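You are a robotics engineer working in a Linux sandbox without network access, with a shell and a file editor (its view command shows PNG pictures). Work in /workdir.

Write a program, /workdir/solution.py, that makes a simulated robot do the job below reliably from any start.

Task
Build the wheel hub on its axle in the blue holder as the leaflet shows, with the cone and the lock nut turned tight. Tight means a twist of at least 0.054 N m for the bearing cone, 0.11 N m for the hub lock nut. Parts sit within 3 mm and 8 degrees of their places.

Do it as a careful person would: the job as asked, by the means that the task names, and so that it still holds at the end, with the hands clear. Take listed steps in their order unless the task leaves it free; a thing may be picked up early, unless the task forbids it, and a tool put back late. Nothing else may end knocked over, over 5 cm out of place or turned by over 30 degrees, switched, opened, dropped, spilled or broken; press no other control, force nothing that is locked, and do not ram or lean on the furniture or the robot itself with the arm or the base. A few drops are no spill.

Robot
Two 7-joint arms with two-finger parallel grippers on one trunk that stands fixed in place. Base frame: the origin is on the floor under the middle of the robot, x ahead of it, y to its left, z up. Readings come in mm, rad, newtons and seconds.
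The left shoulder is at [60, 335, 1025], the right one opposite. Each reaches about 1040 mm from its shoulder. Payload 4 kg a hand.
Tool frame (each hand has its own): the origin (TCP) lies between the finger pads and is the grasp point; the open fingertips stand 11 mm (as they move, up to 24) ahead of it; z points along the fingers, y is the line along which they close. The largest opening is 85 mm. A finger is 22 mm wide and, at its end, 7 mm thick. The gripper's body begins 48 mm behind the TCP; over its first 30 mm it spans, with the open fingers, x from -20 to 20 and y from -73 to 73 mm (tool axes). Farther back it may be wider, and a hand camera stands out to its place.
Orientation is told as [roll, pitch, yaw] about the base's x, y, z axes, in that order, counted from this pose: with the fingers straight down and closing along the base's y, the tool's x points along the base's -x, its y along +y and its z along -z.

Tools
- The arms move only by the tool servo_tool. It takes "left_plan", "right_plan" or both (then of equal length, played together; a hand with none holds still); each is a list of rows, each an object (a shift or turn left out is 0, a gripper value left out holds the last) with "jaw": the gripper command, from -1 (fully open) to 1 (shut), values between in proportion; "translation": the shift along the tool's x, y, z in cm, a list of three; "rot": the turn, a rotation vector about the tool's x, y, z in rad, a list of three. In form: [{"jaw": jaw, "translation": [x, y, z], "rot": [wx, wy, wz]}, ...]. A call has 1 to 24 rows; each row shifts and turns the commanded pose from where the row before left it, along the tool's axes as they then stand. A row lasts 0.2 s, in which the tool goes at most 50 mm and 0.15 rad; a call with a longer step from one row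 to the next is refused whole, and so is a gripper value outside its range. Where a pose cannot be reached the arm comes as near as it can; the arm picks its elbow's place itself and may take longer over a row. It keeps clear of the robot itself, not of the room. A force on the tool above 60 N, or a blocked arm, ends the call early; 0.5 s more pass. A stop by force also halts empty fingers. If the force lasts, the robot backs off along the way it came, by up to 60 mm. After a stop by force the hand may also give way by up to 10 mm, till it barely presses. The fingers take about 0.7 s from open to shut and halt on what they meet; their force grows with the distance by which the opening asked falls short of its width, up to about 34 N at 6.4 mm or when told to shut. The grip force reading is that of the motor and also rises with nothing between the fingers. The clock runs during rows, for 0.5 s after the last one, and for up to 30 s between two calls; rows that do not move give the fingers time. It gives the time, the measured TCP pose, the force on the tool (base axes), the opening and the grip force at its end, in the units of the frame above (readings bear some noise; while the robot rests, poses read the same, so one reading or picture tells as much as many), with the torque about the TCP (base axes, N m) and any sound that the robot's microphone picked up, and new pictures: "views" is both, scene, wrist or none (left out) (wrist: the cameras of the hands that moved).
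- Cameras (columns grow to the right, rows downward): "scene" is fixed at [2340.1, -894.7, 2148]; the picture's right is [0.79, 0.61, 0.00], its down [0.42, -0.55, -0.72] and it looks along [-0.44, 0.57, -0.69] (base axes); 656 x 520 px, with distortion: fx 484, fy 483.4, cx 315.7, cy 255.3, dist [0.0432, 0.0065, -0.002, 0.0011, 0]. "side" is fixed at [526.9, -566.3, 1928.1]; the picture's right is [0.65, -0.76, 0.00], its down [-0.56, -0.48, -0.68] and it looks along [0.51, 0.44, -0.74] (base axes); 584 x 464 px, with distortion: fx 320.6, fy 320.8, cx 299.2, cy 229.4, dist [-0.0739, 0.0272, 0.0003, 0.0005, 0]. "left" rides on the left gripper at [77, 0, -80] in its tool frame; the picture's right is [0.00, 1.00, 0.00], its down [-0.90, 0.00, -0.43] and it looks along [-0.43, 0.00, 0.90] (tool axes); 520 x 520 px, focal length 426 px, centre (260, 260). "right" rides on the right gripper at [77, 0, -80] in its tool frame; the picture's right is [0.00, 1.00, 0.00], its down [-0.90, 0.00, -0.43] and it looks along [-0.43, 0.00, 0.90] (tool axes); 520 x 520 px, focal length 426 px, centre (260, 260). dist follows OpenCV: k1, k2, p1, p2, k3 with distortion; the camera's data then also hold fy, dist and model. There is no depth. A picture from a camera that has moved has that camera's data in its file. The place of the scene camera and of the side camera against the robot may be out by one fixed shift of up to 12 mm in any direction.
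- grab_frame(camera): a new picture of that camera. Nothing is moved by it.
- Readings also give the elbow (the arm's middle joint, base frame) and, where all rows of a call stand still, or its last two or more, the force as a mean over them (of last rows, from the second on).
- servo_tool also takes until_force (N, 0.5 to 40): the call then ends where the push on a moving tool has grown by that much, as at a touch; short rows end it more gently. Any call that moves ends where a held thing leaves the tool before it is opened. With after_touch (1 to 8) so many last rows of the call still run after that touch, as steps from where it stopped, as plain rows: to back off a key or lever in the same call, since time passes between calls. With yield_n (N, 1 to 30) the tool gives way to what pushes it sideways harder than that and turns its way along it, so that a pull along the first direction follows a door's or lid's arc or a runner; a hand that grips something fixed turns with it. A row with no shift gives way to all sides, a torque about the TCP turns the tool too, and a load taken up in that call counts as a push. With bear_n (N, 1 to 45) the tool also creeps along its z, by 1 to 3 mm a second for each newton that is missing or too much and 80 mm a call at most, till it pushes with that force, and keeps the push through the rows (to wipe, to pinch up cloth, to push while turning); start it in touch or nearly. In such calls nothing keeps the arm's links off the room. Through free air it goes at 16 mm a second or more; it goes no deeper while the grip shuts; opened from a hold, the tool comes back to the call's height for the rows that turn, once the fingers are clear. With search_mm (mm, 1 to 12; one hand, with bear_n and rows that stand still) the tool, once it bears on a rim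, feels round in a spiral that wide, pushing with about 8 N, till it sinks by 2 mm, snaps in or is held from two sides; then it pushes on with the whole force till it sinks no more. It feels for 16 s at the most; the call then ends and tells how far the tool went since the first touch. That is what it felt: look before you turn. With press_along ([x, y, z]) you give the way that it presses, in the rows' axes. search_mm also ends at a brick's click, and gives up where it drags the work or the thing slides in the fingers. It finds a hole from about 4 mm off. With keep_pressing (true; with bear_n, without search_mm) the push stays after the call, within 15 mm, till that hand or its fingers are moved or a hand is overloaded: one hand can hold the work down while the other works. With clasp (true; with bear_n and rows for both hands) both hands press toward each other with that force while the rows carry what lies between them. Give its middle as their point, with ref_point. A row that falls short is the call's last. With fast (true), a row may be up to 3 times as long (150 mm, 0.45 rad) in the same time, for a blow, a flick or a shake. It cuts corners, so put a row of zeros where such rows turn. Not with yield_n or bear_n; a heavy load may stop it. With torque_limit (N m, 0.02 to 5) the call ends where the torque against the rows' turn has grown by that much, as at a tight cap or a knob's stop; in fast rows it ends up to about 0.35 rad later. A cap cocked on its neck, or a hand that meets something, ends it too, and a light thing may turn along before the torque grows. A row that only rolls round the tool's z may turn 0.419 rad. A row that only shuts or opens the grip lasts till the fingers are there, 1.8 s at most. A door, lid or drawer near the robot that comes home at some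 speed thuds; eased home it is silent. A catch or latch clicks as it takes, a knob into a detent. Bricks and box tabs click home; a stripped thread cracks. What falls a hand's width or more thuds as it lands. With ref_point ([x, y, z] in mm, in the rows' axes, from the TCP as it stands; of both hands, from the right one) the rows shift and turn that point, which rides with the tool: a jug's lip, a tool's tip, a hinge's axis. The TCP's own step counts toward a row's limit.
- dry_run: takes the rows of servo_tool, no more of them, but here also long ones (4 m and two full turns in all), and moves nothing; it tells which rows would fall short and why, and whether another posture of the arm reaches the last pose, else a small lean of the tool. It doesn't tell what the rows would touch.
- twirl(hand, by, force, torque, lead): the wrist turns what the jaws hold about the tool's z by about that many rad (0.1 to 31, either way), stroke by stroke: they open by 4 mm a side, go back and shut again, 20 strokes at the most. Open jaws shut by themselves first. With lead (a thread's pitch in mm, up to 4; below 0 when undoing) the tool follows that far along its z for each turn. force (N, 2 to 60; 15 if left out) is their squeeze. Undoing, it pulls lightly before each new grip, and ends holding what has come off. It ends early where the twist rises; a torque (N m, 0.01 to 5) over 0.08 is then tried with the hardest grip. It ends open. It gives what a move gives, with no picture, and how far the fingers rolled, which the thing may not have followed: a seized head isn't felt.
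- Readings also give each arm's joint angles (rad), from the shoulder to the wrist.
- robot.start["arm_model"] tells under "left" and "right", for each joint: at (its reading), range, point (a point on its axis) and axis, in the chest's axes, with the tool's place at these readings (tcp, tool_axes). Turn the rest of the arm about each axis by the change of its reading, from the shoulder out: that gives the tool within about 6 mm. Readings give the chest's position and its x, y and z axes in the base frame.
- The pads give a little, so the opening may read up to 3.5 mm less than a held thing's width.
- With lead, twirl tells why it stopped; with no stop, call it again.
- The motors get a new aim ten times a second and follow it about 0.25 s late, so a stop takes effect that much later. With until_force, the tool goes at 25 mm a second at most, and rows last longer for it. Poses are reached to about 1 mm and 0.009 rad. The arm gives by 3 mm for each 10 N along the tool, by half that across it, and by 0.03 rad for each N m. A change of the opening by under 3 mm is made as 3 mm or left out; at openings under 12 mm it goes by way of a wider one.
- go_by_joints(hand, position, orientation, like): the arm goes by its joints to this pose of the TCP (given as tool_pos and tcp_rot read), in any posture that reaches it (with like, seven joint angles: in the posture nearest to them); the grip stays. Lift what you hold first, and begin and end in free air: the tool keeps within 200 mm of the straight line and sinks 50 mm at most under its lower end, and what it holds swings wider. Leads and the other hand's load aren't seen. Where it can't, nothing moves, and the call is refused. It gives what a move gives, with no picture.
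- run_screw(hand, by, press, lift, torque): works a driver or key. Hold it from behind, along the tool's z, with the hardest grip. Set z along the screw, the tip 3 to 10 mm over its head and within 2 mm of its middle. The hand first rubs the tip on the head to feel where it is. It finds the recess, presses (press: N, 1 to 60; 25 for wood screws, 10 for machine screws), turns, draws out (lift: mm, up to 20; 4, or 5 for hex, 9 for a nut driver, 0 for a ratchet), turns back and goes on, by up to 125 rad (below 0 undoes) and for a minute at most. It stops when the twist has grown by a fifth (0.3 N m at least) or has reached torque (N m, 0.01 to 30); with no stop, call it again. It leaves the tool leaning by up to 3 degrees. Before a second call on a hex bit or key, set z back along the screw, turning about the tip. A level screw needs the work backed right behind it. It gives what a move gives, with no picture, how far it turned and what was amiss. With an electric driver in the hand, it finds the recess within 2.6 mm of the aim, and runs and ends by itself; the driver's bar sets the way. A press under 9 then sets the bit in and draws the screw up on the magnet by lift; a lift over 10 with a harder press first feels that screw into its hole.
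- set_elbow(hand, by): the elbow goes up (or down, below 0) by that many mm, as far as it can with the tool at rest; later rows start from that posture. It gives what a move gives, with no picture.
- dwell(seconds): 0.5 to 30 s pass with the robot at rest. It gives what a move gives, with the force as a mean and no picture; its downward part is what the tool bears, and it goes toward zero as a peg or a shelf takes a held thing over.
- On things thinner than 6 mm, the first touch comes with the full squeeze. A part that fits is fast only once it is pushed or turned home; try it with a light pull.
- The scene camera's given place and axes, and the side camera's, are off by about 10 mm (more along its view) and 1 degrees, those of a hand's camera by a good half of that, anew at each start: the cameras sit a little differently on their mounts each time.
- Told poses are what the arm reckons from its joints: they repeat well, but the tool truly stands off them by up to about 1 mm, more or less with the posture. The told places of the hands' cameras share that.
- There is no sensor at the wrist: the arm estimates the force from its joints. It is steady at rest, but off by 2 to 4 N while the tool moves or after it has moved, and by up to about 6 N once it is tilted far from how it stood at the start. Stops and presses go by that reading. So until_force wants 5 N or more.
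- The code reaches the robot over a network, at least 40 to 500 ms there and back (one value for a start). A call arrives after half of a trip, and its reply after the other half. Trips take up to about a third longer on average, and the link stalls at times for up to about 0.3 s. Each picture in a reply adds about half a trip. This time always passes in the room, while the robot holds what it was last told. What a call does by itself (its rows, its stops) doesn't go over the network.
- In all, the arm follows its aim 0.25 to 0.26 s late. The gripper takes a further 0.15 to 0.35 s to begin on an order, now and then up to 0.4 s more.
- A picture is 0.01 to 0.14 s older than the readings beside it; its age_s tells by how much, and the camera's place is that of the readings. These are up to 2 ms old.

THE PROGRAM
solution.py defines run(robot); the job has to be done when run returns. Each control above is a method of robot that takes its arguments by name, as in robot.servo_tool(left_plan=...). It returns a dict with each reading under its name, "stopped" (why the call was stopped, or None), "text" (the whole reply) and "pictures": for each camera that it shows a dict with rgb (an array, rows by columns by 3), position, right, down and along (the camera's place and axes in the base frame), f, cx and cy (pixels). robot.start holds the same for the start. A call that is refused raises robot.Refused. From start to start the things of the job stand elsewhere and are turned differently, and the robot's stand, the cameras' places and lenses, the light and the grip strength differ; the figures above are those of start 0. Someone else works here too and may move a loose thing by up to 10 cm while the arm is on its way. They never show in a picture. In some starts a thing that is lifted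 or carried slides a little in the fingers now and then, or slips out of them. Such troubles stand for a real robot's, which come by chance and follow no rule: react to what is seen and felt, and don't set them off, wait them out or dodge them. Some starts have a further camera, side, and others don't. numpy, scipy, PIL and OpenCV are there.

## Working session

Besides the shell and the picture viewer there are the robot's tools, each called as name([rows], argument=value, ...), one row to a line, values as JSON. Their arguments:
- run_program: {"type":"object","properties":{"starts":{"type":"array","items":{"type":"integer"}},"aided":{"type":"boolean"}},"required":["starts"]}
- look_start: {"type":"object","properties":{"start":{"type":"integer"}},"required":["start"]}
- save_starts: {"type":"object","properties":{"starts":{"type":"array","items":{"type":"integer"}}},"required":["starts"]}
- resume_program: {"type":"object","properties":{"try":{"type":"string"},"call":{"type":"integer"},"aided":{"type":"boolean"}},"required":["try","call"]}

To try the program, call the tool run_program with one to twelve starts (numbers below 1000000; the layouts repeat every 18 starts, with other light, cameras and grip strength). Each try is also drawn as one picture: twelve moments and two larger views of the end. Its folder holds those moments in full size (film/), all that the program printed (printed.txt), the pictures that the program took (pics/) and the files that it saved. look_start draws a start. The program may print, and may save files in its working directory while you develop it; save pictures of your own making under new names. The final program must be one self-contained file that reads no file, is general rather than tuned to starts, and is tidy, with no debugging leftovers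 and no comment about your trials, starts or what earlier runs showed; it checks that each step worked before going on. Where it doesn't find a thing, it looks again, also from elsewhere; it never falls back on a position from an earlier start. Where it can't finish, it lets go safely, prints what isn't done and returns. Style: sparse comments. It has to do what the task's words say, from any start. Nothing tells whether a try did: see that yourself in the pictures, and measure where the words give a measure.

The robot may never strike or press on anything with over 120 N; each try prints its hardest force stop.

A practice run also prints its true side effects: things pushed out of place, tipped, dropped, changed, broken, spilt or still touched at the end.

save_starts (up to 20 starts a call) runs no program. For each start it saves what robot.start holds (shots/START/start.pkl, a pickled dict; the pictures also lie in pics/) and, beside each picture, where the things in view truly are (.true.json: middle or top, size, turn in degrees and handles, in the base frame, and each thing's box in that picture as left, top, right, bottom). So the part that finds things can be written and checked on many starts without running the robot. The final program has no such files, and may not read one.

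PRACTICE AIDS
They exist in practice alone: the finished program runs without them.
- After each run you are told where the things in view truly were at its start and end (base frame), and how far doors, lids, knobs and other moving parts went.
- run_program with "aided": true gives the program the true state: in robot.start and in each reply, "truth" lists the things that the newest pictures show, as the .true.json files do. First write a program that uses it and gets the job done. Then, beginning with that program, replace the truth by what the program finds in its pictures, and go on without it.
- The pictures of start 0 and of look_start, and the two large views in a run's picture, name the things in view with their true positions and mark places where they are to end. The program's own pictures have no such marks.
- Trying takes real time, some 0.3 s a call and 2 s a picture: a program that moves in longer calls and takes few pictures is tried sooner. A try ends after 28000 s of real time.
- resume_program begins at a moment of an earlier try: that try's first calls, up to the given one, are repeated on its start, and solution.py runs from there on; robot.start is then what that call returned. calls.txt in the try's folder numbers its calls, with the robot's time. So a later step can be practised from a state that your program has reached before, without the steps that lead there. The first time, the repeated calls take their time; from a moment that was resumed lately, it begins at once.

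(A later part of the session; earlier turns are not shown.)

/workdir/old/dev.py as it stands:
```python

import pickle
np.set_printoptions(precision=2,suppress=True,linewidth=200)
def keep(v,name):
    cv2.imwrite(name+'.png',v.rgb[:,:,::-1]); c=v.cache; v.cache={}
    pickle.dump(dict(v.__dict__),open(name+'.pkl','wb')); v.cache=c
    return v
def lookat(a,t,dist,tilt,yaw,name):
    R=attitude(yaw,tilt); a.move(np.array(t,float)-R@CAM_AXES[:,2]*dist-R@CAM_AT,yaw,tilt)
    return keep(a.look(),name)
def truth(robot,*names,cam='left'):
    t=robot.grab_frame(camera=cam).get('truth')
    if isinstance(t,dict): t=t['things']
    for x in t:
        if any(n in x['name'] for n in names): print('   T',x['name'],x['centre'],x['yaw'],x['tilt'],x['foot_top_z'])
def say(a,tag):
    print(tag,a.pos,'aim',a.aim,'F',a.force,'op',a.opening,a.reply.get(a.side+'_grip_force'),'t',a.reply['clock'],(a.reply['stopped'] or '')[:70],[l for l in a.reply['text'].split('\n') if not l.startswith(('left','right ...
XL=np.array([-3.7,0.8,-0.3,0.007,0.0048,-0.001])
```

run_program(starts=[6041,6045,6046,6047,6048,6049,6050,6051], aided=true)

```text
start 6041: the program ran to its end; ended at 407 s after 194 calls; force stops 0; side effects: hb shell on the floor; picture: runs/050_start6041/film.png
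truly, at the start (base frame, mm): hub axle middle [579.0, 256.0, 833.0], turned -111.0 degrees; dust ring middle [652.0, -71.0, 770.0], turned -97.0 degrees; ball cage middle [702.0, -77.0, 771.0], turned -97.0 degrees; hub shell middle [796.0, 141.0, 783.0], turned -31.0 degrees; ball cage middle [696.0, -127.0, 771.0], turned -97.0 degrees; dust ring middle [646.0, -121.0, 770.0], turned -97.0 degrees; brass spacer middle [640.0, -171.0, 770.0], turned -97.0 degrees; bearing cone middle [588.0, 35.0, 761.0], turned 14.0 degrees; hub lock nut middle [690.0, -177.0, 772.0], turned -97.0 degrees; axle block middle [579.0, 256.0, 764.0], turned -111.0 degrees; leaflet middle [700.0, 534.0, 883.0], turned -85.0 degrees
truly, at the end (base frame, mm): hub axle middle [664.0, 80.0, 850.0], turned -149.0 degrees; dust ring middle [652.0, -71.0, 770.0], turned -97.0 degrees; ball cage middle [702.0, -77.0, 771.0], turned -97.0 degrees; hub shell middle [115.0, -423.0, 28.0], turned 115.0 degrees; ball cage middle [696.0, -127.0, 771.0], turned -97.0 degrees; dust ring middle [646.0, -121.0, 770.0], turned -97.0 degrees; brass spacer middle [640.0, -171.0, 770.0], turned -97.0 degrees; hub lock nut middle [690.0, -177.0, 772.0], turned -97.0 degrees; hub parts board middle [696.0, -127.0, 762.0], turned -97.0 degrees; hand brush middle [750.0, -350.0, 789.0], turned 5.0 degrees
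[72 132s] SLIP hub shell
The hub shell slipped out of the fingers.
Stopped: the hub shell could not be found or picked up. Not done: hub shell.

start 6045: the program ran to its end; ended at 556 s after 245 calls; force stops 0; side effects: none; picture: runs/050_start6045/film.png
truly, at the start (base frame, mm): hub axle middle [313.0, 515.0, 833.0], turned -47.0 degrees; dust ring middle [521.0, 319.0, 770.0], turned -44.0 degrees; ball cage middle [555.0, 355.0, 771.0], turned -44.0 degrees; hub shell middle [174.0, 562.0, 783.0], turned -6.0 degrees; ball cage middle [591.0, 320.0, 771.0], turned -44.0 degrees; dust ring middle [556.0, 284.0, 770.0], turned -44.0 degrees; brass spacer middle [592.0, 249.0, 770.0], turned -44.0 degrees; bearing cone middle [685.0, 487.0, 761.0], turned 64.0 degrees; hub lock nut middle [627.0, 285.0, 772.0], turned -44.0 degrees; axle block middle [313.0, 515.0, 764.0], turned -47.0 degrees; hub parts board middle [591.0, 320.0, 762.0], turned -44.0 degrees
truly, at the end (base frame, mm): hub axle middle [448.0, 491.0, 850.0], turned -45.0 degrees; dust ring middle [521.0, 319.0, 770.0], turned -44.0 degrees; ball cage middle [555.0, 355.0, 771.0], turned -44.0 degrees; hub shell middle [981.0, 401.0, 778.0], turned -31.0 degrees; ball cage middle [591.0, 320.0, 771.0], turned -44.0 degrees; dust ring middle [556.0, 284.0, 770.0], turned -44.0 degrees; brass spacer middle [592.0, 249.0, 770.0], turned -44.0 degrees; bearing cone middle [685.0, 487.0, 761.0], turned 64.0 degrees; hub lock nut middle [627.0, 285.0, 772.0], turned -44.0 degrees; hub parts board middle [591.0, 320.0, 762.0], turned -44.0 degrees; hand brush middle [813.0, 248.0, 789.0], turned 50.0 degrees; axle block middle [313.0, 515.0, 764.0], turned -47.0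 degrees
[80 155s] UNWIND [-1.75  0.52 -0.07  2.53 -1.26  0.64  2.96]
[88 181s] SLIP hub shell
The hub shell slipped out of the fingers.
[94 193s] UNWIND [ 1.9   0.16  3.08  2.09 -0.1   0.75  0.17]
[138 306s] UNWIND [ 1.07  0.47  2.71  2.35  2.6  -0.87 -2.35]
The hub shell is not to be had where it was seen; looking again.
Stopped: the hub shell could not be found or picked up. Not done: hub shell.

start 6046: the program ran to its end; ended at 440 s after 202 calls; force stops 0; side effects: hb shell on the floor; picture: runs/050_start6046/film.png
truly, at the start (base frame, mm): hub axle middle [602.0, 225.0, 833.0], turned -88.0 degrees; dust ring middle [621.0, -77.0, 770.0], turned -75.0 degrees; ball cage middle [670.0, -64.0, 771.0], turned -75.0 degrees; hub shell middle [725.0, 154.0, 783.0], turned -62.0 degrees; ball cage middle [682.0, -112.0, 771.0], turned -75.0 degrees; dust ring middle [634.0, -125.0, 770.0], turned -75.0 degrees; brass spacer middle [647.0, -174.0, 770.0], turned -75.0 degrees; bearing cone middle [771.0, -168.0, 771.0], turned 139.0 degrees; hub lock nut middle [695.0, -161.0, 772.0], turned -75.0 degrees; axle block middle [602.0, 225.0, 764.0], turned -88.0 degrees
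truly, at the end (base frame, mm): hub axle middle [665.0, 80.0, 850.0], turned -90.0 degrees; dust ring middle [621.0, -77.0, 770.0], turned -75.0 degrees; ball cage middle [670.0, -64.0, 771.0], turned -75.0 degrees; hub shell middle [208.0, 949.0, 28.0], turned 92.0 degrees; ball cage middle [682.0, -112.0, 771.0], turned -75.0 degrees; dust ring middle [634.0, -125.0, 770.0], turned -75.0 degrees; brass spacer middle [647.0, -174.0, 770.0], turned -75.0 degrees; bearing cone middle [771.0, -168.0, 771.0], turned 139.0 degrees; hub lock nut middle [695.0, -161.0, 772.0], turned -75.0 degrees; hub parts board middle [682.0, -112.0, 762.0], turned -75.0 degrees; hand brush middle [750.0, -350.0, 789.0], turned 5.0 degrees
[74 140s] SLIP hub shell
The hub shell slipped out of the fingers.
The hub shell is not to be had where it was seen; looking again.
Stopped: the hub shell could not be found or picked up. Not done: hub shell.

start 6047: the program ran to its end; ended at 355 s after 171 calls; force stops 0; side effects: none; picture: runs/050_start6047/film.png
truly, at the start (base frame, mm): hub axle middle [568.0, 137.0, 833.0], turned -115.0 degrees; dust ring middle [562.0, -55.0, 770.0], turned -91.0 degrees; ball cage middle [612.0, -56.0, 771.0], turned -91.0 degrees; hub shell middle [784.0, 45.0, 783.0], turned 37.0 degrees; ball cage middle [611.0, -106.0, 771.0], turned -91.0 degrees; dust ring middle [561.0, -105.0, 770.0], turned -91.0 degrees; brass spacer middle [560.0, -155.0, 770.0], turned -91.0 degrees; bearing cone middle [762.0, -112.0, 761.0], turned -131.0 degrees; hub lock nut middle [610.0, -156.0, 772.0], turned -91.0 degrees; axle block middle [568.0, 137.0, 764.0], turned -115.0 degrees; hub parts board middle [611.0, -106.0, 762.0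], turned -91.0 degrees; hand brush middle [750.0, -350.0, 789.0], turned 5.0 degrees
truly, at the end (base frame, mm): hub axle middle [664.0, 80.0, 850.0], turned -90.0 degrees; dust ring middle [562.0, -55.0, 770.0], turned -91.0 degrees; ball cage middle [612.0, -56.0, 771.0], turned -91.0 degrees; hub shell middle [664.0, 80.0, 842.0], turned 52.0 degrees; brass spacer middle [560.0, -155.0, 770.0], turned -91.0 degrees; bearing cone middle [762.0, -112.0, 761.0], turned -131.0 degrees; hub lock nut middle [610.0, -156.0, 772.0], turned -91.0 degrees; axle block middle [568.0, 137.0, 764.0], turned -115.0 degrees; leaflet middle [756.0, 439.0, 883.0], turned -91.0 degrees; hub parts board middle [611.0, -106.0, 762.0], turned -91.0 degrees
[72 125s] SLIP hub shell
The hub shell slipped out of the fingers.
[85 154s] UNWIND [-0.07  1.37 -2.08  1.22 -1.56 -1.65  3.06]
The hub is built, with the cone and the lock nut tight.

start 6048: the program ran to its end; ended at 365 s after 192 calls; force stops 0; side effects: none; picture: runs/050_start6048/film.png
truly, at the start (base frame, mm): hub axle middle [568.0, 239.0, 833.0], turned -70.0 degrees; dust ring middle [590.0, -45.0, 770.0], turned -99.0 degrees; ball cage middle [639.0, -52.0, 771.0], turned -99.0 degrees; hub shell middle [781.0, 88.0, 783.0], turned 153.0 degrees; ball cage middle [632.0, -102.0, 771.0], turned -99.0 degrees; dust ring middle [582.0, -94.0, 770.0], turned -99.0 degrees; brass spacer middle [575.0, -144.0, 770.0], turned -99.0 degrees; bearing cone middle [711.0, -57.0, 771.0], turned -50.0 degrees; hub lock nut middle [624.0, -151.0, 772.0], turned -99.0 degrees; axle block middle [568.0, 239.0, 764.0], turned -70.0 degrees; hub parts board middle [632.0, -102.0, 762.0],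 turned -99.0 degrees
truly, at the end (base frame, mm): hub axle middle [666.0, 80.0, 850.0], turned -90.0 degrees; dust ring middle [590.0, -45.0, 770.0], turned -99.0 degrees; ball cage middle [639.0, -52.0, 771.0], turned -99.0 degrees; hub shell middle [665.0, 80.0, 842.0], turned -16.0 degrees; dust ring middle [582.0, -94.0, 770.0], turned -99.0 degrees; bearing cone middle [711.0, -57.0, 771.0], turned -50.0 degrees; hub lock nut middle [624.0, -151.0, 772.0], turned -99.0 degrees; axle block middle [568.0, 239.0, 764.0], turned -70.0 degrees; hub parts board middle [632.0, -102.0, 762.0], turned -99.0 degrees; leaflet middle [682.0, 528.0, 883.0], turned -78.0 degrees
[66 105s] missed 0.0
The hub shell was not picked up; looking again.
[93 157s] SLIP hub shell
The hub shell slipped out of the fingers.
The hub is built, with the cone and the lock nut tight.

start 6049: the program ran to its end; ended at 447 s after 201 calls; force stops 0; side effects: none; picture: runs/050_start6049/film.png
truly, at the start (base frame, mm): hub axle middle [299.0, 519.0, 833.0], turned -38.0 degrees; dust ring middle [589.0, 417.0, 770.0], turned -59.0 degrees; ball cage middle [632.0, 442.0, 771.0], turned -59.0 degrees; hub shell middle [490.0, 611.0, 783.0], turned -67.0 degrees; ball cage middle [658.0, 400.0, 771.0], turned -59.0 degrees; dust ring middle [615.0, 374.0, 770.0], turned -59.0 degrees; bearing cone middle [369.0, 566.0, 761.0], turned -23.0 degrees; hub lock nut middle [684.0, 357.0, 772.0], turned -59.0 degrees; axle block middle [299.0, 519.0, 764.0], turned -38.0 degrees; hub parts board middle [658.0, 400.0, 762.0], turned -59.0 degrees; leaflet middle [183.0, 831.0, 883.0], turned -37.0 degrees
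truly, at the end (base frame, mm): hub axle middle [449.0, 491.0, 850.0], turned -45.0 degrees; dust ring middle [589.0, 417.0, 770.0], turned -59.0 degrees; ball cage middle [632.0, 442.0, 771.0], turned -59.0 degrees; hub shell middle [1021.0, 630.0, 778.0], turned -170.0 degrees; ball cage middle [658.0, 399.0, 771.0], turned -59.0 degrees; dust ring middle [615.0, 374.0, 770.0], turned -59.0 degrees; brass spacer middle [641.0, 331.0, 770.0], turned -59.0 degrees; hub lock nut middle [684.0, 356.0, 772.0], turned -59.0 degrees; hub parts board middle [658.0, 399.0, 762.0], turned -59.0 degrees; hand brush middle [813.0, 248.0, 789.0], turned 50.0 degrees; axle block middle [299.0, 519.0, 764.0], turned -38.0 degrees
[73 147s] SLIP hub shell
The hub shell slipped out of the fingers.
[78 156s] UNWIND [-1.34  1.29 -1.01  0.84  0.02  1.34  1.07]
Stopped: the hub shell could not be found or picked up. Not done: hub shell.

start 6050: the program ran to its end; ended at 536 s after 261 calls; force stops 0; side effects: none; picture: runs/050_start6050/film.png
truly, at the start (base frame, mm): hub axle middle [598.0, 262.0, 833.0], turned -124.0 degrees; dust ring middle [633.0, -34.0, 770.0], turned -88.0 degrees; ball cage middle [683.0, -33.0, 771.0], turned -88.0 degrees; hub shell middle [769.0, 193.0, 783.0], turned 165.0 degrees; ball cage middle [684.0, -83.0, 771.0], turned -88.0 degrees; dust ring middle [634.0, -84.0, 770.0], turned -88.0 degrees; brass spacer middle [636.0, -134.0, 770.0], turned -88.0 degrees; bearing cone middle [681.0, 254.0, 761.0], turned 157.0 degrees; hub lock nut middle [686.0, -133.0, 772.0], turned -88.0 degrees; hub parts board middle [684.0, -83.0, 762.0], turned -88.0 degrees; hand brush middle [750.0, -300.0, 789.0], turned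 5.0 degrees; axle block middle [598.0, 262.0, 764.0], turned -124.0 degrees
truly, at the end (base frame, mm): hub axle middle [664.0, 130.0, 850.0], turned -150.0 degrees; dust ring middle [633.0, -34.0, 770.0], turned -88.0 degrees; ball cage middle [683.0, -33.0, 771.0], turned -88.0 degrees; hub shell middle [664.0, 129.0, 842.0], turned -63.0 degrees; ball cage middle [684.0, -83.0, 771.0], turned -88.0 degrees; dust ring middle [634.0, -84.0, 770.0], turned -88.0 degrees; brass spacer middle [636.0, -134.0, 770.0], turned -88.0 degrees; bearing cone middle [681.0, 254.0, 761.0], turned 157.0 degrees; hub lock nut middle [686.0, -133.0, 772.0], turned -88.0 degrees; axle block middle [598.0, 262.0, 764.0], turned -124.0 degrees; hub parts board middle [684.0, -83.0, 762.0], turned -88.0 degrees
[73 121s] SLIP hub shell
The hub shell slipped out of the fingers.
[253 515s] UNWIND [ 0.93  0.83  0.88  2.18 -2.7   0.88  2.33]
The hub is built, with the cone and the lock nut tight.

start 6051: the program ran to its end; ended at 495 s after 247 calls; force stops 0; side effects: none; picture: runs/050_start6051/film.png
truly, at the start (base frame, mm): hub axle middle [586.0, 219.0, 833.0], turned -96.0 degrees; dust ring middle [618.0, -77.0, 770.0], turned -102.0 degrees; ball cage middle [667.0, -88.0, 771.0], turned -102.0 degrees; hub shell middle [563.0, 127.0, 783.0], turned 154.0 degrees; ball cage middle [656.0, -137.0, 771.0], turned -102.0 degrees; dust ring middle [607.0, -126.0, 770.0], turned -102.0 degrees; brass spacer middle [597.0, -175.0, 770.0], turned -102.0 degrees; bearing cone middle [560.0, 26.0, 761.0], turned 83.0 degrees; hub lock nut middle [646.0, -186.0, 772.0], turned -102.0 degrees; hub parts board middle [656.0, -137.0, 762.0],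 turned -102.0 degrees; hand brush middle [750.0, -350.0, 789.0], turned 5.0 degrees; axle block middle [586.0, 219.0, 764.0], turned -96.0 degrees
truly, at the end (base frame, mm): hub axle middle [665.0, 80.0, 850.0], turned -90.0 degrees; dust ring middle [617.0, -77.0, 770.0], turned -102.0 degrees; ball cage middle [666.0, -88.0, 771.0], turned -102.0 degrees; hub shell middle [665.0, 81.0, 842.0], turned 61.0 degrees; ball cage middle [656.0, -137.0, 771.0], turned -102.0 degrees; dust ring middle [607.0, -126.0, 770.0], turned -102.0 degrees; brass spacer middle [596.0, -175.0, 770.0], turned -102.0 degrees; bearing cone middle [560.0, 26.0, 761.0], turned 83.0 degrees; hub lock nut middle [645.0, -186.0, 772.0], turned -102.0 degrees; axle block middle [586.0, 219.0, 764.0], turned -97.0 degrees; hub parts board middle [656.0, -137.0, 762.0], turned -102.0 degrees; leaflet middle [688.0, 522.0, 883.0], turned -77.0 degrees
[116 195s] SLIP hub shell
The hub shell slipped out of the fingers.
[160 291s] UNWIND [ 0.97  1.29  1.68  0.67  1.64 -1.39 -3.06]
[205 396s] SLIP hub shell
The hub shell slipped out of the fingers.
The hub is built, with the cone and the lock nut tight.
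```

```bash
cd /workdir; ls; ls runs | tail -20; wc -l p*.py dev.py; cat x_far.py
```

```text
cal.py
core.py
cs.py
data
dev.py
e1.py
e2.py
e3.py
e4.py
e5.py
e6.py
e7.py
e8.py
e9.py
ed.py
fin.py
ld.py
lib.py
mg.py
mk.sh
mounts.pkl
off.py
oj.py
old
p1_geo.py
p2_see.py
p3_arm.py
p4_job.py
pics
rel.py
rl.py
runs
s1.py
s2.py
s3.py
s4.py
s5.py
s6.py
s7.py
s8.py
see.py
sheet.py
shots
sm.sh
solution.py
start0
t1.py
t10.py
t11.py
t12.py
t13.py
t14.py
t15.py
t16.py
t17.py
t18.py
t19.py
t2.py
t20.py
t21.py
t22.py
t23.py
t24.py
t25.py
t26.py
t27.py
t3.py
t30.py
t31.py
t32.py
t33.py
t34.py
t35.py
t36.py
t37.py
t38.py
t39.py
t4.py
t40.py
t5.py
t6.py
t7.py
t8.py
t9.py
traits.npy
tt.py
v
x_axle.py
x_cal.py
x_cal2.py
x_drop.py
x_drop2.py
x_far.py
x_flip.py
x_tight.py
x_tmp.py
048_start6033
048_start6034
048_start6035
048_start6036
049_start6037
049_start6038
049_start6039
049_start6040
049_start6041
049_start6042
049_start6043
049_start6044
050_start6041
050_start6045
050_start6046
050_start6047
050_start6048
050_start6049
050_start6050
050_start6051
  108 p1_geo.py
  390 p2_see.py
  130 p3_arm.py
  765 p4_job.py
   59 dev.py
 1452 total

# test hook: lays the shell down, moves it far out by its ends, then lets the program go on; stops once it is on
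STEPS[:] = [STEPS[0], (SHELL, 37, 37, 12)]
_lift, _spot, _near = Job.lift, Job.free_spot, Job.draw_near
def lift(self, item):
    _lift(self, item)
    if item.part is SHELL and "laid" not in _S:
        _S["laid"] = 1
        spot, tilt = self.free_spot(), self.upright_tilt() + 1.1
        middle = self.foot + 33 * self.part_axes[:, 2]
        yaw = self.easy_yaw(middle, spot + 40 * UP, tilt, outward(spot))
        pos = spot - attitude(yaw, tilt) @ middle
        pos[2] = self.bench - (self.riding() @ attitude(yaw, tilt).T)[:, 2].min() + 2
        self.travel(pos + 20 * UP, yaw, tilt); self.arm.move(pos, step=3, until_force=8)
        self.arm.grip(70); self.robot.dwell(seconds=1.5); self.arm.opening = 0
        raise Slipped
def draw_near(self, item, cost, failed):
    if "far" in _S: return _near(self, item, cost, failed)
    block = Item(LYING_SHELL, item.middle)
    grasp = min((self.plan_grip(block, ANY_TILT, failed, np.arctan2(item.axis[1], item.axis[0])),), key=lambda g: g.cost)
    grasp = self.plan_grip(block, ([-2, 0.6, 0.9, 1, 2], [400, 60, 0, 0, 400]), failed, np.arctan2(item.axis[1], item.axis[0]))
    debug("TEST ends", grasp.cost, grasp.tilt)
    if not self.take(block, grasp): print("test take failed"); return True
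    _S["far"] = 1
    self.loose.remove(item); self.raise_held()
    rng = np.random.default_rng(int(abs(self.camera.mount[0]) * 1e6))
    spin = rng.uniform(-0.7, 0.7)
    spot = self.holder + turn(self.heading * UP) @ [rng.uniform(-170, -60), 0, 0]
    spot = SHOULDER + 860 * heading_vector(outward(spot) - np.pi); spot[2] = self.bench
    debug("TEST far", spot, spin)
    self.carry(spot + 20 * UP, outward(spot) + spin, grasp.tilt); self.lower(spot - 7 * UP); self.let_go()
    return True
Job.lift, Job.draw_near = lift, draw_near
```

```bash
cd /workdir; for d in runs/050_start*; do echo "=== $d"; grep -n "ends\|TEST\|took\|missed\|lies\|near" $d/log.txt | cut -c1-220 | tail -25; done
```

```text
=== runs/050_start6041
11:[37 65s] took 9.0
24:[66 117s] took 53.8
=== runs/050_start6045
11:[36 67s] took 8.8
23:[69 132s] lies hub shell 1.298 [174.45 562.99 784.87] [ 0.02 -0.01  1.  ]
27:[77 149s] took 54.0
35:[111 236s] lies hub shell 1.065 [607.72 522.12 778.04] [-0.16 -0.99 -0.03]
37:[111 236s] TEST ends 15.99 0.9
39:[118 256s] took 65.9
40:[119 259s] TEST far [913.28 442.31 749.97] -0.673
54:[205 465s] lies hub shell 0.491 [464.54 484.43 785.5 ] [-0.31  0.14  0.94]
=== runs/050_start6046
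12:[40 72s] took 8.8
25:[68 124s] took 54.0
32:[102 200s] lies hub shell 0.481 [671.64  64.45 786.73] [ 0.15 -0.23 -0.96]
=== runs/050_start6047
12:[36 60s] took 8.8
25:[66 110s] took 55.6
33:[95 179s] lies hub shell 1.056 [551.51 208.78 778.34] [ 0.91  0.42 -0.01]
35:[95 179s] TEST ends 1.766 0.9
37:[103 200s] took 66.0
38:[104 203s] TEST far [ 765.45 -156.87  750.07] -0.278
43:[129 253s] lies hub shell 0.847 [ 767.73 -155.25  778.57] [0.79 0.62 0.03]
45:[129 253s] ends 220.625 0.596 -8.335 -0.298 0.65
47:[133 266s] took 66.0
50:[147 295s] lies hub shell 1.155 [558.4  291.17 777.94] [ 0.08  1.   -0.01]
52:[147 295s] ends 26.91 90.022 -7.868 0.011 0
55:[151 310s] took 54.1
=== runs/050_start6048
13:[36 57s] took 8.6
26:[66 105s] missed 0.0
29:[77 121s] lies hub shell 1.21 [832.99 167.15 785.55] [0.02 0.03 1.  ]
30:[83 131s] lies hub shell 1.394 [834.22 168.51 783.93] [-0.02  0.    1.  ]
34:[88 144s] took 54.4
39:[111 188s] lies hub shell 1.011 [517.65 134.48 777.25] [ 0.67 -0.74  0.02]
41:[111 188s] TEST ends 2.299 0.9
43:[119 208s] took 65.9
44:[120 210s] TEST far [814.63 -77.47 750.25] -0.471
49:[143 253s] lies hub shell 0.966 [ 833.18 -104.49  779.21] [-0.82 -0.56 -0.06]
51:[143 253s] ends 224.292 14.817 -11.041 -0.453 0.9
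53:[151 272s] took 65.9
57:[165 301s] lies hub shell 1.048 [733.1  170.16 779.65] [-0.23 -0.97 -0.01]
59:[165 301s] ends 50.972 0.009 -9.394 0.005 0
62:[170 317s] took 55.4
=== runs/050_start6049
11:[40 76s] took 8.9
24:[67 129s] took 55.7
=== runs/050_start6050
13:[40 63s] took 8.8
26:[67 107s] took 55.6
41:[171 326s] lies hub shell 1.04 [525.67  76.76 778.04] [ 0.56 -0.83 -0.03]
43:[171 326s] TEST ends 2.201 0.9
45:[180 347s] took 66.1
46:[181 350s] TEST far [820.26 -67.   750.1 ] -0.662
53:[203 394s] lies hub shell 0.957 [ 850.65 -130.32  778.75] [0.89 0.44 0.11]
55:[203 394s] ends 233.955 59.255 -10.733 -0.582 0.9
57:[211 413s] took 66.1
60:[225 443s] lies hub shell 0.885 [513.24  72.2  776.47] [-0.51 -0.86  0.01]
61:[231 453s] lies hub shell 0.915 [513.42  72.04 777.04] [-0.5  -0.86  0.01]
63:[231 453s] ends 27.098 0.0 -5.649 -0.0 -0.5
66:[238 478s] took 53.9
=== runs/050_start6051
12:[39 62s] took 8.8
55:[111 183s] took 55.6
60:[135 229s] lies hub shell 1.103 [566.99 395.61 778.65] [ 0.84 -0.54  0.03]
62:[135 229s] TEST ends 13.068 0.9
64:[140 246s] took 66.1
65:[141 248s] TEST far [ 782.71 -131.14  749.55] -0.525
80:[169 317s] lies hub shell 0.99 [ 780.87 -107.11  778.6 ] [-0.92 -0.38  0.06]
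82:[169 317s] ends 113.613 2.082 -2.514 -0.625 0.65
84:[174 334s] took 66.1
88:[187 359s] lies hub shell 1.093 [651.64 170.17 777.62] [ 0.48 -0.88 -0.08]
89:[196 374s] lies hub shell 1.057 [651.66 169.63 777.45] [-0.5   0.87  0.05]
91:[196 374s] ends 26.548 33.584 -12.598 0.792 -0.25
94:[204 394s] took 53.9
102:[224 434s] lies hub shell 1.041 [666.66 185.73 779.59] [ 0.56 -0.83  0.02]
104:[224 434s] ends 42.447 1.667 -8.185 0.834 -0.25
107:[228 449s] took 55.6
```

```bash
cd /workdir; cat p4_job.py | sed -n 1,400p
```

```text
# The job

# Each step: the part, the height of its foot over the axle's lower end once it is on, the height at which
# the fingers let it go, and how much too high it may then show.
STEPS = [(AXLE, 0, 0, 2.5), (RING, 37, 37, 3), (CAGE, 42.5, 47, 6), (SHELL, 39.7, 39.7, 3), (CAGE, 96, 110.5, 15),
         (RING, 103, 111.5, 15), (CONE, 99, 99, 11), (SPACER, 117, 122.5, 4), (NUT, 128, 128, 4)]
# The turns that bring a part home at 1 mm a turn, the twist that is asked for, and the least that will do.
THREADS = {CONE: (4, 0.14, 0.085), NUT: (6, 0.18, 0.13)}
# The twist is felt only roughly, so it has to be reached this many times in a row.
STOPS = 4
# Tilts of the hand, and what it costs to hold a part upright at each: for the holder, for a place far down
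# the axle, or for one near its tip. Above 100 the part has to be put down and taken anew.
STEEP = [-0.85, -0.7, 0, 0.25, LEAN, 0.6], [150, 50, 0, 15, 30, 150]
DEEP = [-3.2, -0.5, -0.25, 0, 0.25, LEAN, 0.65, 1.6, 1.8, 3.2], [400, 100, 70, 40, 45, 0, 20, 60, 100, 400]
SHALLOW = [-3.2, -0.5, -0.25, 0, LEAN, 0.65, 1.6, 1.8, 3.2], [400, 70, 25, 10, 0, 4, 50, 100, 400]
ANY_TILT = [-2, -1, 1, 2], [400, 0, 0, 400]
PICKING_TILTS = -0.5, -0.25, 0, 0.25, LEAN, 0.65, 0.9

Grasp = namedtuple("Grasp", "cost pos yaw tilt axis grip clash")


class Unfinished(Exception):
    pass


class Slipped(Exception):
    pass


class Item:
    """A loose part: where its middle is, and which way its axis points."""

    def __init__(self, part, middle, axis=UP):
        self.part, self.middle, self.axis = part, middle, axis

    def cylinders(self):
        part, rise = self.part, self.part.radius * np.hypot(*self.axis[:2])
        steps = np.linspace(-0.5, 0.5, int(part.height / 10) + 2)[:, None] * part.height
        return [(x, y, part.radius, z + rise) for x, y, z in self.middle + steps * self.axis]


def standing(part, foot):
    return Item(part, foot + part.height / 2 * UP)


def slab(middle, length, width, heading):
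    points = grid([length / 2 - 5, width / 2 - 5, 0], 5)
    points[:, :2] *= [length / 2 - 5, width / 2 - 5] / np.maximum(points[:, :2].max(0), 1)
    return [(x, y, 5, z) for x, y, z in middle + points @ turn(heading * UP).T]


class Job:
    def __init__(self, robot):
        self.robot, self.arm, self.camera = robot, Arm(robot, "left"), Camera()
        self.bench, self.todo, self.held = 750.0, list(STEPS), None
        self.fixed, self.boards, self.pegs, self.stack, self.loose = [], [], [], [], []
        # Once a part has been missed or dropped, parts are no longer taken to stand upright.
        self.upset = False

    # Getting about

    def loose_cylinders(self, without):
        others = [item for item in self.loose if not without or apart(item.middle, without.middle) > 3]
        return [c for item in others for c in item.cylinders()]

    def obstacles(self, without=None):
        pegs = [peg for peg in self.pegs if not without or apart(np.array(peg[:3]), without.middle) > 3]
        return self.fixed + self.boards + pegs + self.loose_cylinders(without)

    def relief(self, margin, without=None):
        return Relief(self.obstacles(without) + self.stack, self.bench, margin)

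    def riding(self):
        """Points on the hand and on what it holds, in the tool's axes."""
        points = hand_points(self.arm.opening)
        if not self.held:
            return points
        return np.vstack([points, self.foot + (self.held.around + self.held.height / 2 * UP) @ self.part_axes.T])

    def easy_yaw(self, point, goal, tilt, about, extra=lambda yaw: 0, step=0.25):
        """A yaw near `about` at which a point of the tool is at the goal with little strain and room round the hand."""
        relief, points = Relief(self.obstacles(), self.bench, 15), hand_points(self.arm.opening)

        def cost(yaw):
            axes = attitude(yaw, tilt)
            pos = goal - axes @ point
            return strain(pos, yaw, tilt) + 3 * abs(yaw - about) + 2 * max(0, relief.depth(pos + points @ axes.T))

        yaws = [yaw for yaw in about + step * np.arange(-24, 25) if abs(yaw - outward(goal)) < 2.4]
        return min(yaws, key=lambda yaw: cost(yaw) + extra(yaw))

    def check_hold(self):
        if self.held and (self.arm.opening < 3 or "left the tool" in (self.arm.stopped or "")):
            raise Slipped(f"the {self.held.name} slipped")

    def travel(self, pos, yaw, tilt):
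        """Goes to the pose, rising over what stands in the way."""
        if not self.arm.wound_up():
            arrived = self.pass_over(pos, yaw, tilt)
            if self.arm.stopped or np.linalg.norm(self.arm.pos - pos) < 40 or strain(pos, yaw, tilt) > 50:
                return arrived
        self.unwind()
        return self.pass_over(pos, yaw, tilt)

    def pass_over(self, pos, yaw, tilt):
        arm, relief, points = self.arm, self.relief(16), self.riding()
        n = int(max(apart(pos, arm.aim) / 10, abs(yaw - arm.yaw) / 0.07, abs(tilt - arm.tilt) / 0.07)) + 2
        path, yaws, tilts = (np.linspace(a, b, n) for a, b in ((arm.aim, pos), (arm.yaw, yaw), (arm.tilt, tilt)))
        reach = np.array([np.linalg.norm(wrist_at(*pose)) for pose in zip(path, yaws, tilts)])
        path += 1.2 * np.maximum(reach - max(705, reach[0], reach[-1]), 0)[:, None] * heading_vector(outward(pos))
        need = [p[2] + relief.depth(p + points @ attitude(y, t).T) + 14 for p, y, t in zip(path, yaws, tilts)]
        steps = np.abs(np.arange(n) - np.arange(n)[:, None])
        path[:, 2] = np.maximum(path[:, 2], (need - 12 * np.maximum(steps - 2, 0)).max(1))
        poses = [(path[i], yaws[i], tilts[i]) for i in sorted({*range(0, n, 2), n - 1})] + [(pos, yaw, tilt)]
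        if path[0, 2] > arm.aim[2] + 10:
            arm.follow(poses[:1], 25)
            self.check_hold()
        arrived = arm.follow(poses[1:])
        self.check_hold()
        return arrived

    def unwind(self):
        """Brings the arm's joints back from near their ends, high over the bench."""
        pos = SHOULDER + 560 * heading_vector(outward(self.holder) - np.pi - 0.2) + 60 * UP
        debug("UNWIND", np.array(self.arm.joints))
        self.arm.move([*self.arm.aim[:2], max(self.arm.aim[2], pos[2])], step=25)
        self.pass_over(pos, self.arm.yaw, self.arm.tilt)
        self.arm.unwind(pos)
        self.check_hold()

    def picture(self):
        return View(self.robot.grab_frame(camera="left")["pictures"]["left"], self.camera, self.arm.opening)

    def look(self, eye, yaw, tilt):
        """A picture with the camera at `eye`, or as little above it as is safe."""
        axes = attitude(yaw, tilt)
        pos = eye - axes @ CAMERA_AT
        pos[2] += max(0, self.relief(16).depth(pos + self.riding() @ axes.T) + 14)
        self.travel(pos, yaw, tilt)
        return self.picture()

    def inspect(self, target, yaw, tilt, distance=170, shifts=((40, 45), (40, -45))):
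        """Close pictures of a point, with the camera shifted back and to the side."""
        axes = attitude(yaw, tilt)
        eye = target - axes @ CAMERA_AXES[:, 2] * distance
        return [self.look(eye + turn(yaw * UP) @ [back * tilt / LEAN, side, 0], yaw, tilt) for back, side in shifts]

    # Finding things

    def overview(self, across=0):
        self.arm.grip(85)
        self.above = []
        for along in (270, 110, -50, -210):
            eye = self.holder + turn(self.heading * UP) @ [along, across, 410 - 0.4 * abs(across)]
            self.above.append(self.look(eye, outward(eye), LEAN))

    def find_holder(self):
        """Sees roughly where the holder is; gives the pictures."""
        arm = self.arm
        views = [View(self.robot.start["pictures"]["left"], self.camera, arm.opening)]
        arm.move([*arm.aim[:2], max(arm.aim[2], 1055)])
        for angle in (-0.4, 0.4, 1.0, -0.9):
            if spot_holder(views, self.bench):
                break
            pos = SHOULDER + 600 * heading_vector(angle) + 35 * UP
            arm.move(pos, outward(pos), LEAN)
            views.append(self.picture())
        if not spot_holder(views, self.bench):
            raise Unfinished("the blue holder is not in sight")
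        middle, _ = spot_holder(views, self.bench)
        pos = SHOULDER + min(610, apart(middle, SHOULDER)) * heading_vector(outward(middle) - np.pi) + 30 * UP
        for spin in np.array([2.2, 1.1, 0]) * np.sign(arm.yaw - outward(arm.aim)):
            arm.move(pos, outward(pos) + spin, 0)
            views.append(self.picture())
        self.holder, heading = spot_holder(views, self.bench)
        left = outward(self.holder) - np.pi / 2
        self.heading = left + wrap(heading - left, np.pi)
        return views

    def fit_holder(self, views):
        """Calibrates the camera and fits the holder's outline; tells whether both came out well."""
        self.camera.bench_colour = bench_colour(self.above)
        bench, agreeing = calibrate(views, self.camera, self.bench)
        if agreeing < 100:
            return False
        self.bench, (self.holder, _) = bench, spot_holder(views, bench)
        for span in (14, 2):
            self.holder, fit = locate(self.above[1:], HOLDER, self.holder, [span, span, 0], turn(self.heading * UP))
            self.heading = best_turn(self.above[1:], HOLDER, self.holder, self.heading + np.arange(-0.12, 0.12, 0.01))
        debug("holder", self.holder, fit, np.degrees(self.heading), self.camera.mount, agreeing)
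        return fit > 0.2

    def map_bench(self):
        views = self.find_holder()
        for across in (0, -60, 60):
            self.overview(across)
            views += self.above
            if self.fit_holder(views):
                break
        else:
            raise Unfinished("the holder could not be measured")
        self.leaflet = find_leaflet(views, self.bench, self.heading)
        self.fixed = [(x, y, 9, z + 12) for x, y, z in self.leaflet]
        self.fixed += slab(self.holder + 10 * UP, 110, 70, self.heading) + [(*self.holder[:2], 19, self.bench + 49)]
        for bolt in itertools.product((-45, 45), (-25, 25), [0]):
            self.fixed.append((*(self.holder + turn(self.heading * UP) @ bolt)[:2], 5.5, self.bench + 13))
        self.take_stock()

    def wanted(self, part):
        return sum(step[0] is part for step in self.todo)

    def known(self, part):
        return [item for item in self.loose if item.part is part]

    def by_holder(self, item):
        """Whether the built hub would shut the item in."""
        return apart(item.middle, self.holder) < 75

    def take_stock(self, mistaken=()):
        """Maps the boards and the parts that stand upright, favouring the places where they were before."""
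        self.boards = [c for board in find_boards(self.above, self.holder + 10 * UP) for c in slab(*board)]
        fixed, before, self.loose = Relief(self.fixed, self.bench, 3), self.loose, []
        for part in dict.fromkeys(step[0] for step in self.todo):
            places = [p for p in find_standing(self.above, part, self.holder, 420, self.bench)
                      if fixed.depth(p[None]) < 20 and all(apart(p, wrong) > 15 for wrong in mistaken)]
            places.sort(key=lambda p: sum(1 - 2 * (i.part is part) for i in before if apart(p, i.middle) < 10))
            self.loose += [standing(part, p) for p in places[:self.wanted(part)]]
        debug("stock", [(i.part.name, i.middle.round().tolist()) for i in self.loose])

    def ground(self, mistaken, without=None):
        """What a lost part may lie on. It is not looked for where other things are known to be."""
        others = [(x, y, r + 3, z + 15) for x, y, r, z in self.loose_cylinders(without)]
        return Relief(self.fixed + self.boards + self.stack + others
                      + [(x, y, 20, self.bench + 200) for x, y, _ in [*mistaken, *self.leaflet]], self.bench, -2)

    def search(self, part, across, mistaken):
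        """Looks over the whole bench for such parts; gives those found, or just one that has fallen over."""
        self.upset = True
        self.overview(across)
        if not across:
            self.take_stock(mistaken)
        if len(self.known(part)) < self.wanted(part):
            score, middle, axis = find_anyhow(self.above, part, self.holder, 420, self.ground(mistaken))
            debug("search", part.name, score, middle, axis)
            if score > 0.6:
                self.loose.append(Item(part, middle, axis))
                return self.loose[-1:]
        return self.known(part)

    def free_spot(self):
        """A place on the bare bench, in easy reach and with room round it."""
        spots, things = self.holder + grid([240, 240, 0], 15), np.array(self.obstacles() + self.stack)
        bare = sum(weight * np.max([v.share("bare", spots, grid([size, size, 0], size / 5)) for v in self.above], 0)
                   for size, weight in ((35, 400), (70, 100)))
        room = [(apart(spot, things[:, :3]) - things[:, 2] - 0.3 * (things[:, 3] - self.bench)).min() for spot in spots]
        reach = [strain(spot + 50 * UP, outward(spot), 0.0) for spot in spots]
        return spots[np.argmax(bare + 2 * np.minimum(room, 100) - reach - 0.05 * apart(spots, self.holder))]

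    def close_look(self, item, yaw, tilt, mistaken):
        """Measures the item from near by; gives the pictures, or None if it is not there."""
        part = item.part
        self.arm.grip(max(60, part.width + 24))
        if self.upset:
            distance = 160 + 1.5 * max(part.radius, part.height / 2)
            for _ in range(2):
                guess, yaw = item.middle, self.easy_yaw(CAMERA_AT, item.middle + distance * UP, LEAN, yaw)
                views = self.inspect(guess, yaw, LEAN, distance, ((40, 50), (40, -50), (-40, 0)))
                score, middle, axis = find_anyhow(views, part, guess, 25 + part.height / 2, self.ground(mistaken, item))
                debug("lies", part.name, score, middle, axis)
                item.middle, item.axis = middle, -axis if part.reversible and axis[2] < 0 else axis
                if apart(middle, guess) < 25 or score < 0.75 * LEAST_LIKENESS[part]:
                    break
            if score < LEAST_LIKENESS[part]:
                return None
            foot = middle - part.height / 2 * UP
            if item.axis[2] < 0.99 or np.abs(self.bench + LEVELS - foot[2]).min() > 3:
                return views
        else:
            target = item.middle + (37 if part is AXLE else part.face[0, 2] - part.height / 2) * UP
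            views = self.inspect(target, yaw, tilt, 200 if part is AXLE else 160 + 1.5 * part.radius)
            places = [p for p in find_standing(views, part, item.middle, 40, self.bench) if apart(p, item.middle) < 20]
            if not places:
                return None
            foot = places[0]
        foot[2] = self.bench + LEVELS[np.abs(self.bench + LEVELS - foot[2]).argmin()]
        item.middle, item.axis = locate(views, part.outline, foot, [2.5, 2.5, 0])[0] + part.height / 2 * UP, UP
        return views

    def measure_holder(self):
        self.arm.grip(60)
        for spin in (0, 0.8, -0.8):
            views = self.inspect(self.holder + 44 * UP, outward(self.holder) + spin, 0.0)
            place, fit = locate(views, HOLDER_TOP, self.holder, [3, 3, 0], turn(self.heading * UP))
            debug("bore", place, fit)
            if fit > 0.2:
                break
        else:
            raise Unfinished("the holder's bore was not made out")
        self.holder, self.base = place, place + 27 * UP
        self.tip = self.base + AXLE.height * UP
        self.hub_yaw = self.easy_yaw(np.zeros(3), self.tip, LEAN, outward(self.tip), extra=lambda yaw: yaw / 2)
        self.view_hub()

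    def view_hub(self):
        self.arm.grip(60)
        self.hub_views = self.inspect(self.base + 121 * UP, self.hub_yaw, LEAN, 185)

    def on_axis(self, height):
        return self.base + (self.tip - self.base) * height / AXLE.height

    def measure_hub(self, part, seat):
        """Measures the axle's tip anew, and gives the place of the part that came on last."""
        tip, fit = locate(self.hub_views, tip_outline, self.base + AXLE.height * UP, [3, 3, 6 if part is AXLE else 3])
        debug("tip", tip - self.base, fit)
        self.upright = fit > 0.28
        if self.upright:
            self.tip[:2] = tip[:2]
        debug("seen", part.name, *(lambda p, f: (p - self.on_axis(seat), f))(*locate(self.hub_views, part.outline, self.on_axis(seat + 4), [3, 3, 8])))
        return locate(self.hub_views, part.outline, self.on_axis(seat + 4), [3, 3, 8])[0]

    # Picking up

    def pinches(self, part, tilt):
        """Where the part may lie on the pads, in the tool's axes, and what each place costs. The best comes first."""
        best = np.clip(-3 * tilt / LEAN, -4, 4), {AXLE: 12, SHELL: 11, LYING_SHELL: 20}.get(part, 5)
        across, depth = np.array(list(itertools.product((best[0], -7, 7, -9.6, 9.6), (best[1], 4, 3, 1.8, 1.2)))).T
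        costs = (1.5 * abs(across - best[0]) + 2 * (best[1] - depth)
                 + 50 * ramp(np.minimum(depth, 11 - abs(across)), 3.5, 0))
        return np.c_[across, 0 * depth, tip_ahead(part.width) - depth], costs

    def plan_grip(self, item, tilt_costs, failed, flats=None):
        """The best grasp that leaves the part's axis square to the line along which the fingers close."""
        part, middle = item.part, item.middle
        tight, roomy = self.relief(2, item), self.relief(9, item)
        points = np.vstack([hand_points(part.width + gap) for gap in (0, 14)])
        yaws = outward(middle) + np.arange(-21, 22) * np.pi / 24
        if flats is not None:
            yaws = np.unique(np.round(yaws - wrap(yaws + np.pi / 2 - flats, np.pi / (3 if part is NUT else 1)), 3))
        elif item.axis is not UP:
            yaws -= wrap(yaws[0] - np.arctan2(item.axis[1], item.axis[0]), np.pi / 24)
        grips = (100, 70, part.grip) if part is AXLE and item.axis[2] < 0.7 else (part.grip,)
        ways, failed_yaws = [], [yaw for at, yaw in failed if apart(at, middle) < 4]
        for yaw, tilt, sign in itertools.product(yaws, PICKING_TILTS, (1, -1)[:1 + part.reversible]):
            ahead, aside, up = sign * item.axis @ turn(yaw * UP)
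            cost = np.interp(wrap(tilt - np.arctan2(ahead, up)), *tilt_costs) + 400 * max(0, abs(aside) - 0.06)
            cost += strain(middle + (grips[0] - part.height / 2) * sign * item.axis + 35 * UP, yaw, tilt)
            cost += sum(90 * ramp(abs(wrap(yaw - other, np.pi)), 0.7, 0.2) for other in failed_yaws)
            ways += [(cost + 5 * i, yaw, tilt, sign, grip) for i, grip in enumerate(grips)]
        best = None
        for cost, yaw, tilt, sign, grip in sorted(ways):
            if best and cost > best.cost:
                break
            axes, axis = attitude(yaw, tilt), sign * item.axis
            for pinch, extra in zip(*self.pinches(part, tilt)):
                pos = middle + (grip - part.height / 2) * axis - axes @ pinch
                if not best or cost + extra < best.cost:
                    hand = pos + points @ axes.T
                    clash = tight.depth(hand)
                    extra += np.interp(clash, [-0.6, 3, 20, 100], [0, 80, 400, 800])
                    extra += 15 * ramp(roomy.depth(hand), 0, 20)
                    if not best or cost + extra < best.cost:
                        best = Grasp(cost + extra, pos, yaw, tilt, axis, grip, clash)
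        return best

    def fetch(self, part, tilt_costs):
        """Finds such a part and lifts it."""
        failed, mistaken, sweeps = [], [], itertools.cycle((0, -110, 90))
        for attempt in range(12):
            items = self.known(part)
            if not items or attempt == 0 and len(items) < self.wanted(part):
                items = self.search(part, next(sweeps), mistaken)
            if not items:
                continue
            grasp, item = min(((self.plan_grip(i, tilt_costs, failed), i) for i in items),
                              key=lambda way: way[0].cost - 200 * self.by_holder(way[1]))
            guess = item.middle
            views = self.close_look(item, grasp.yaw, grasp.tilt, mistaken)
            debug("close", part.name, item.middle, bool(views))
            flats = None
            if views and part is NUT and item.axis is UP:
                flats = best_turn(views, hexagon(17, 4), item.middle, np.arange(0, np.pi / 3, 0.03))
            grasp = views and self.plan_grip(item, tilt_costs, failed, flats)
            if grasp and part is SHELL and abs(item.axis[2]) < 0.3 and self.draw_near(item, grasp.cost, failed):
                continue
            if not grasp or grasp.clash > 20:
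                print(f"The {part.name} is not to be had where it was seen; looking again.")
                self.loose.remove(item)
                mistaken = mistaken[-3:] + [guess] * self.upset
                continue
            debug("grip", grasp.cost, grasp.clash, grasp.yaw - outward(item.middle), grasp.tilt, grasp.axis,
                  grasp.grip, (item.middle + (grasp.grip - part.height / 2) * grasp.axis - grasp.pos) @ attitude(grasp.yaw, grasp.tilt))
            if part is AXLE:
                angles = self.heading + np.arange(-0.78, 0.78, 0.02)
                self.axle_flats = best_turn(views, rectangle(70, 70, -73), item.middle, angles)
            if self.take(item, grasp):
                return self.lift(item)
            print(f"The {part.name} was not picked up; looking again.")
            failed.append((item.middle, grasp.yaw))
            self.upset = True
```

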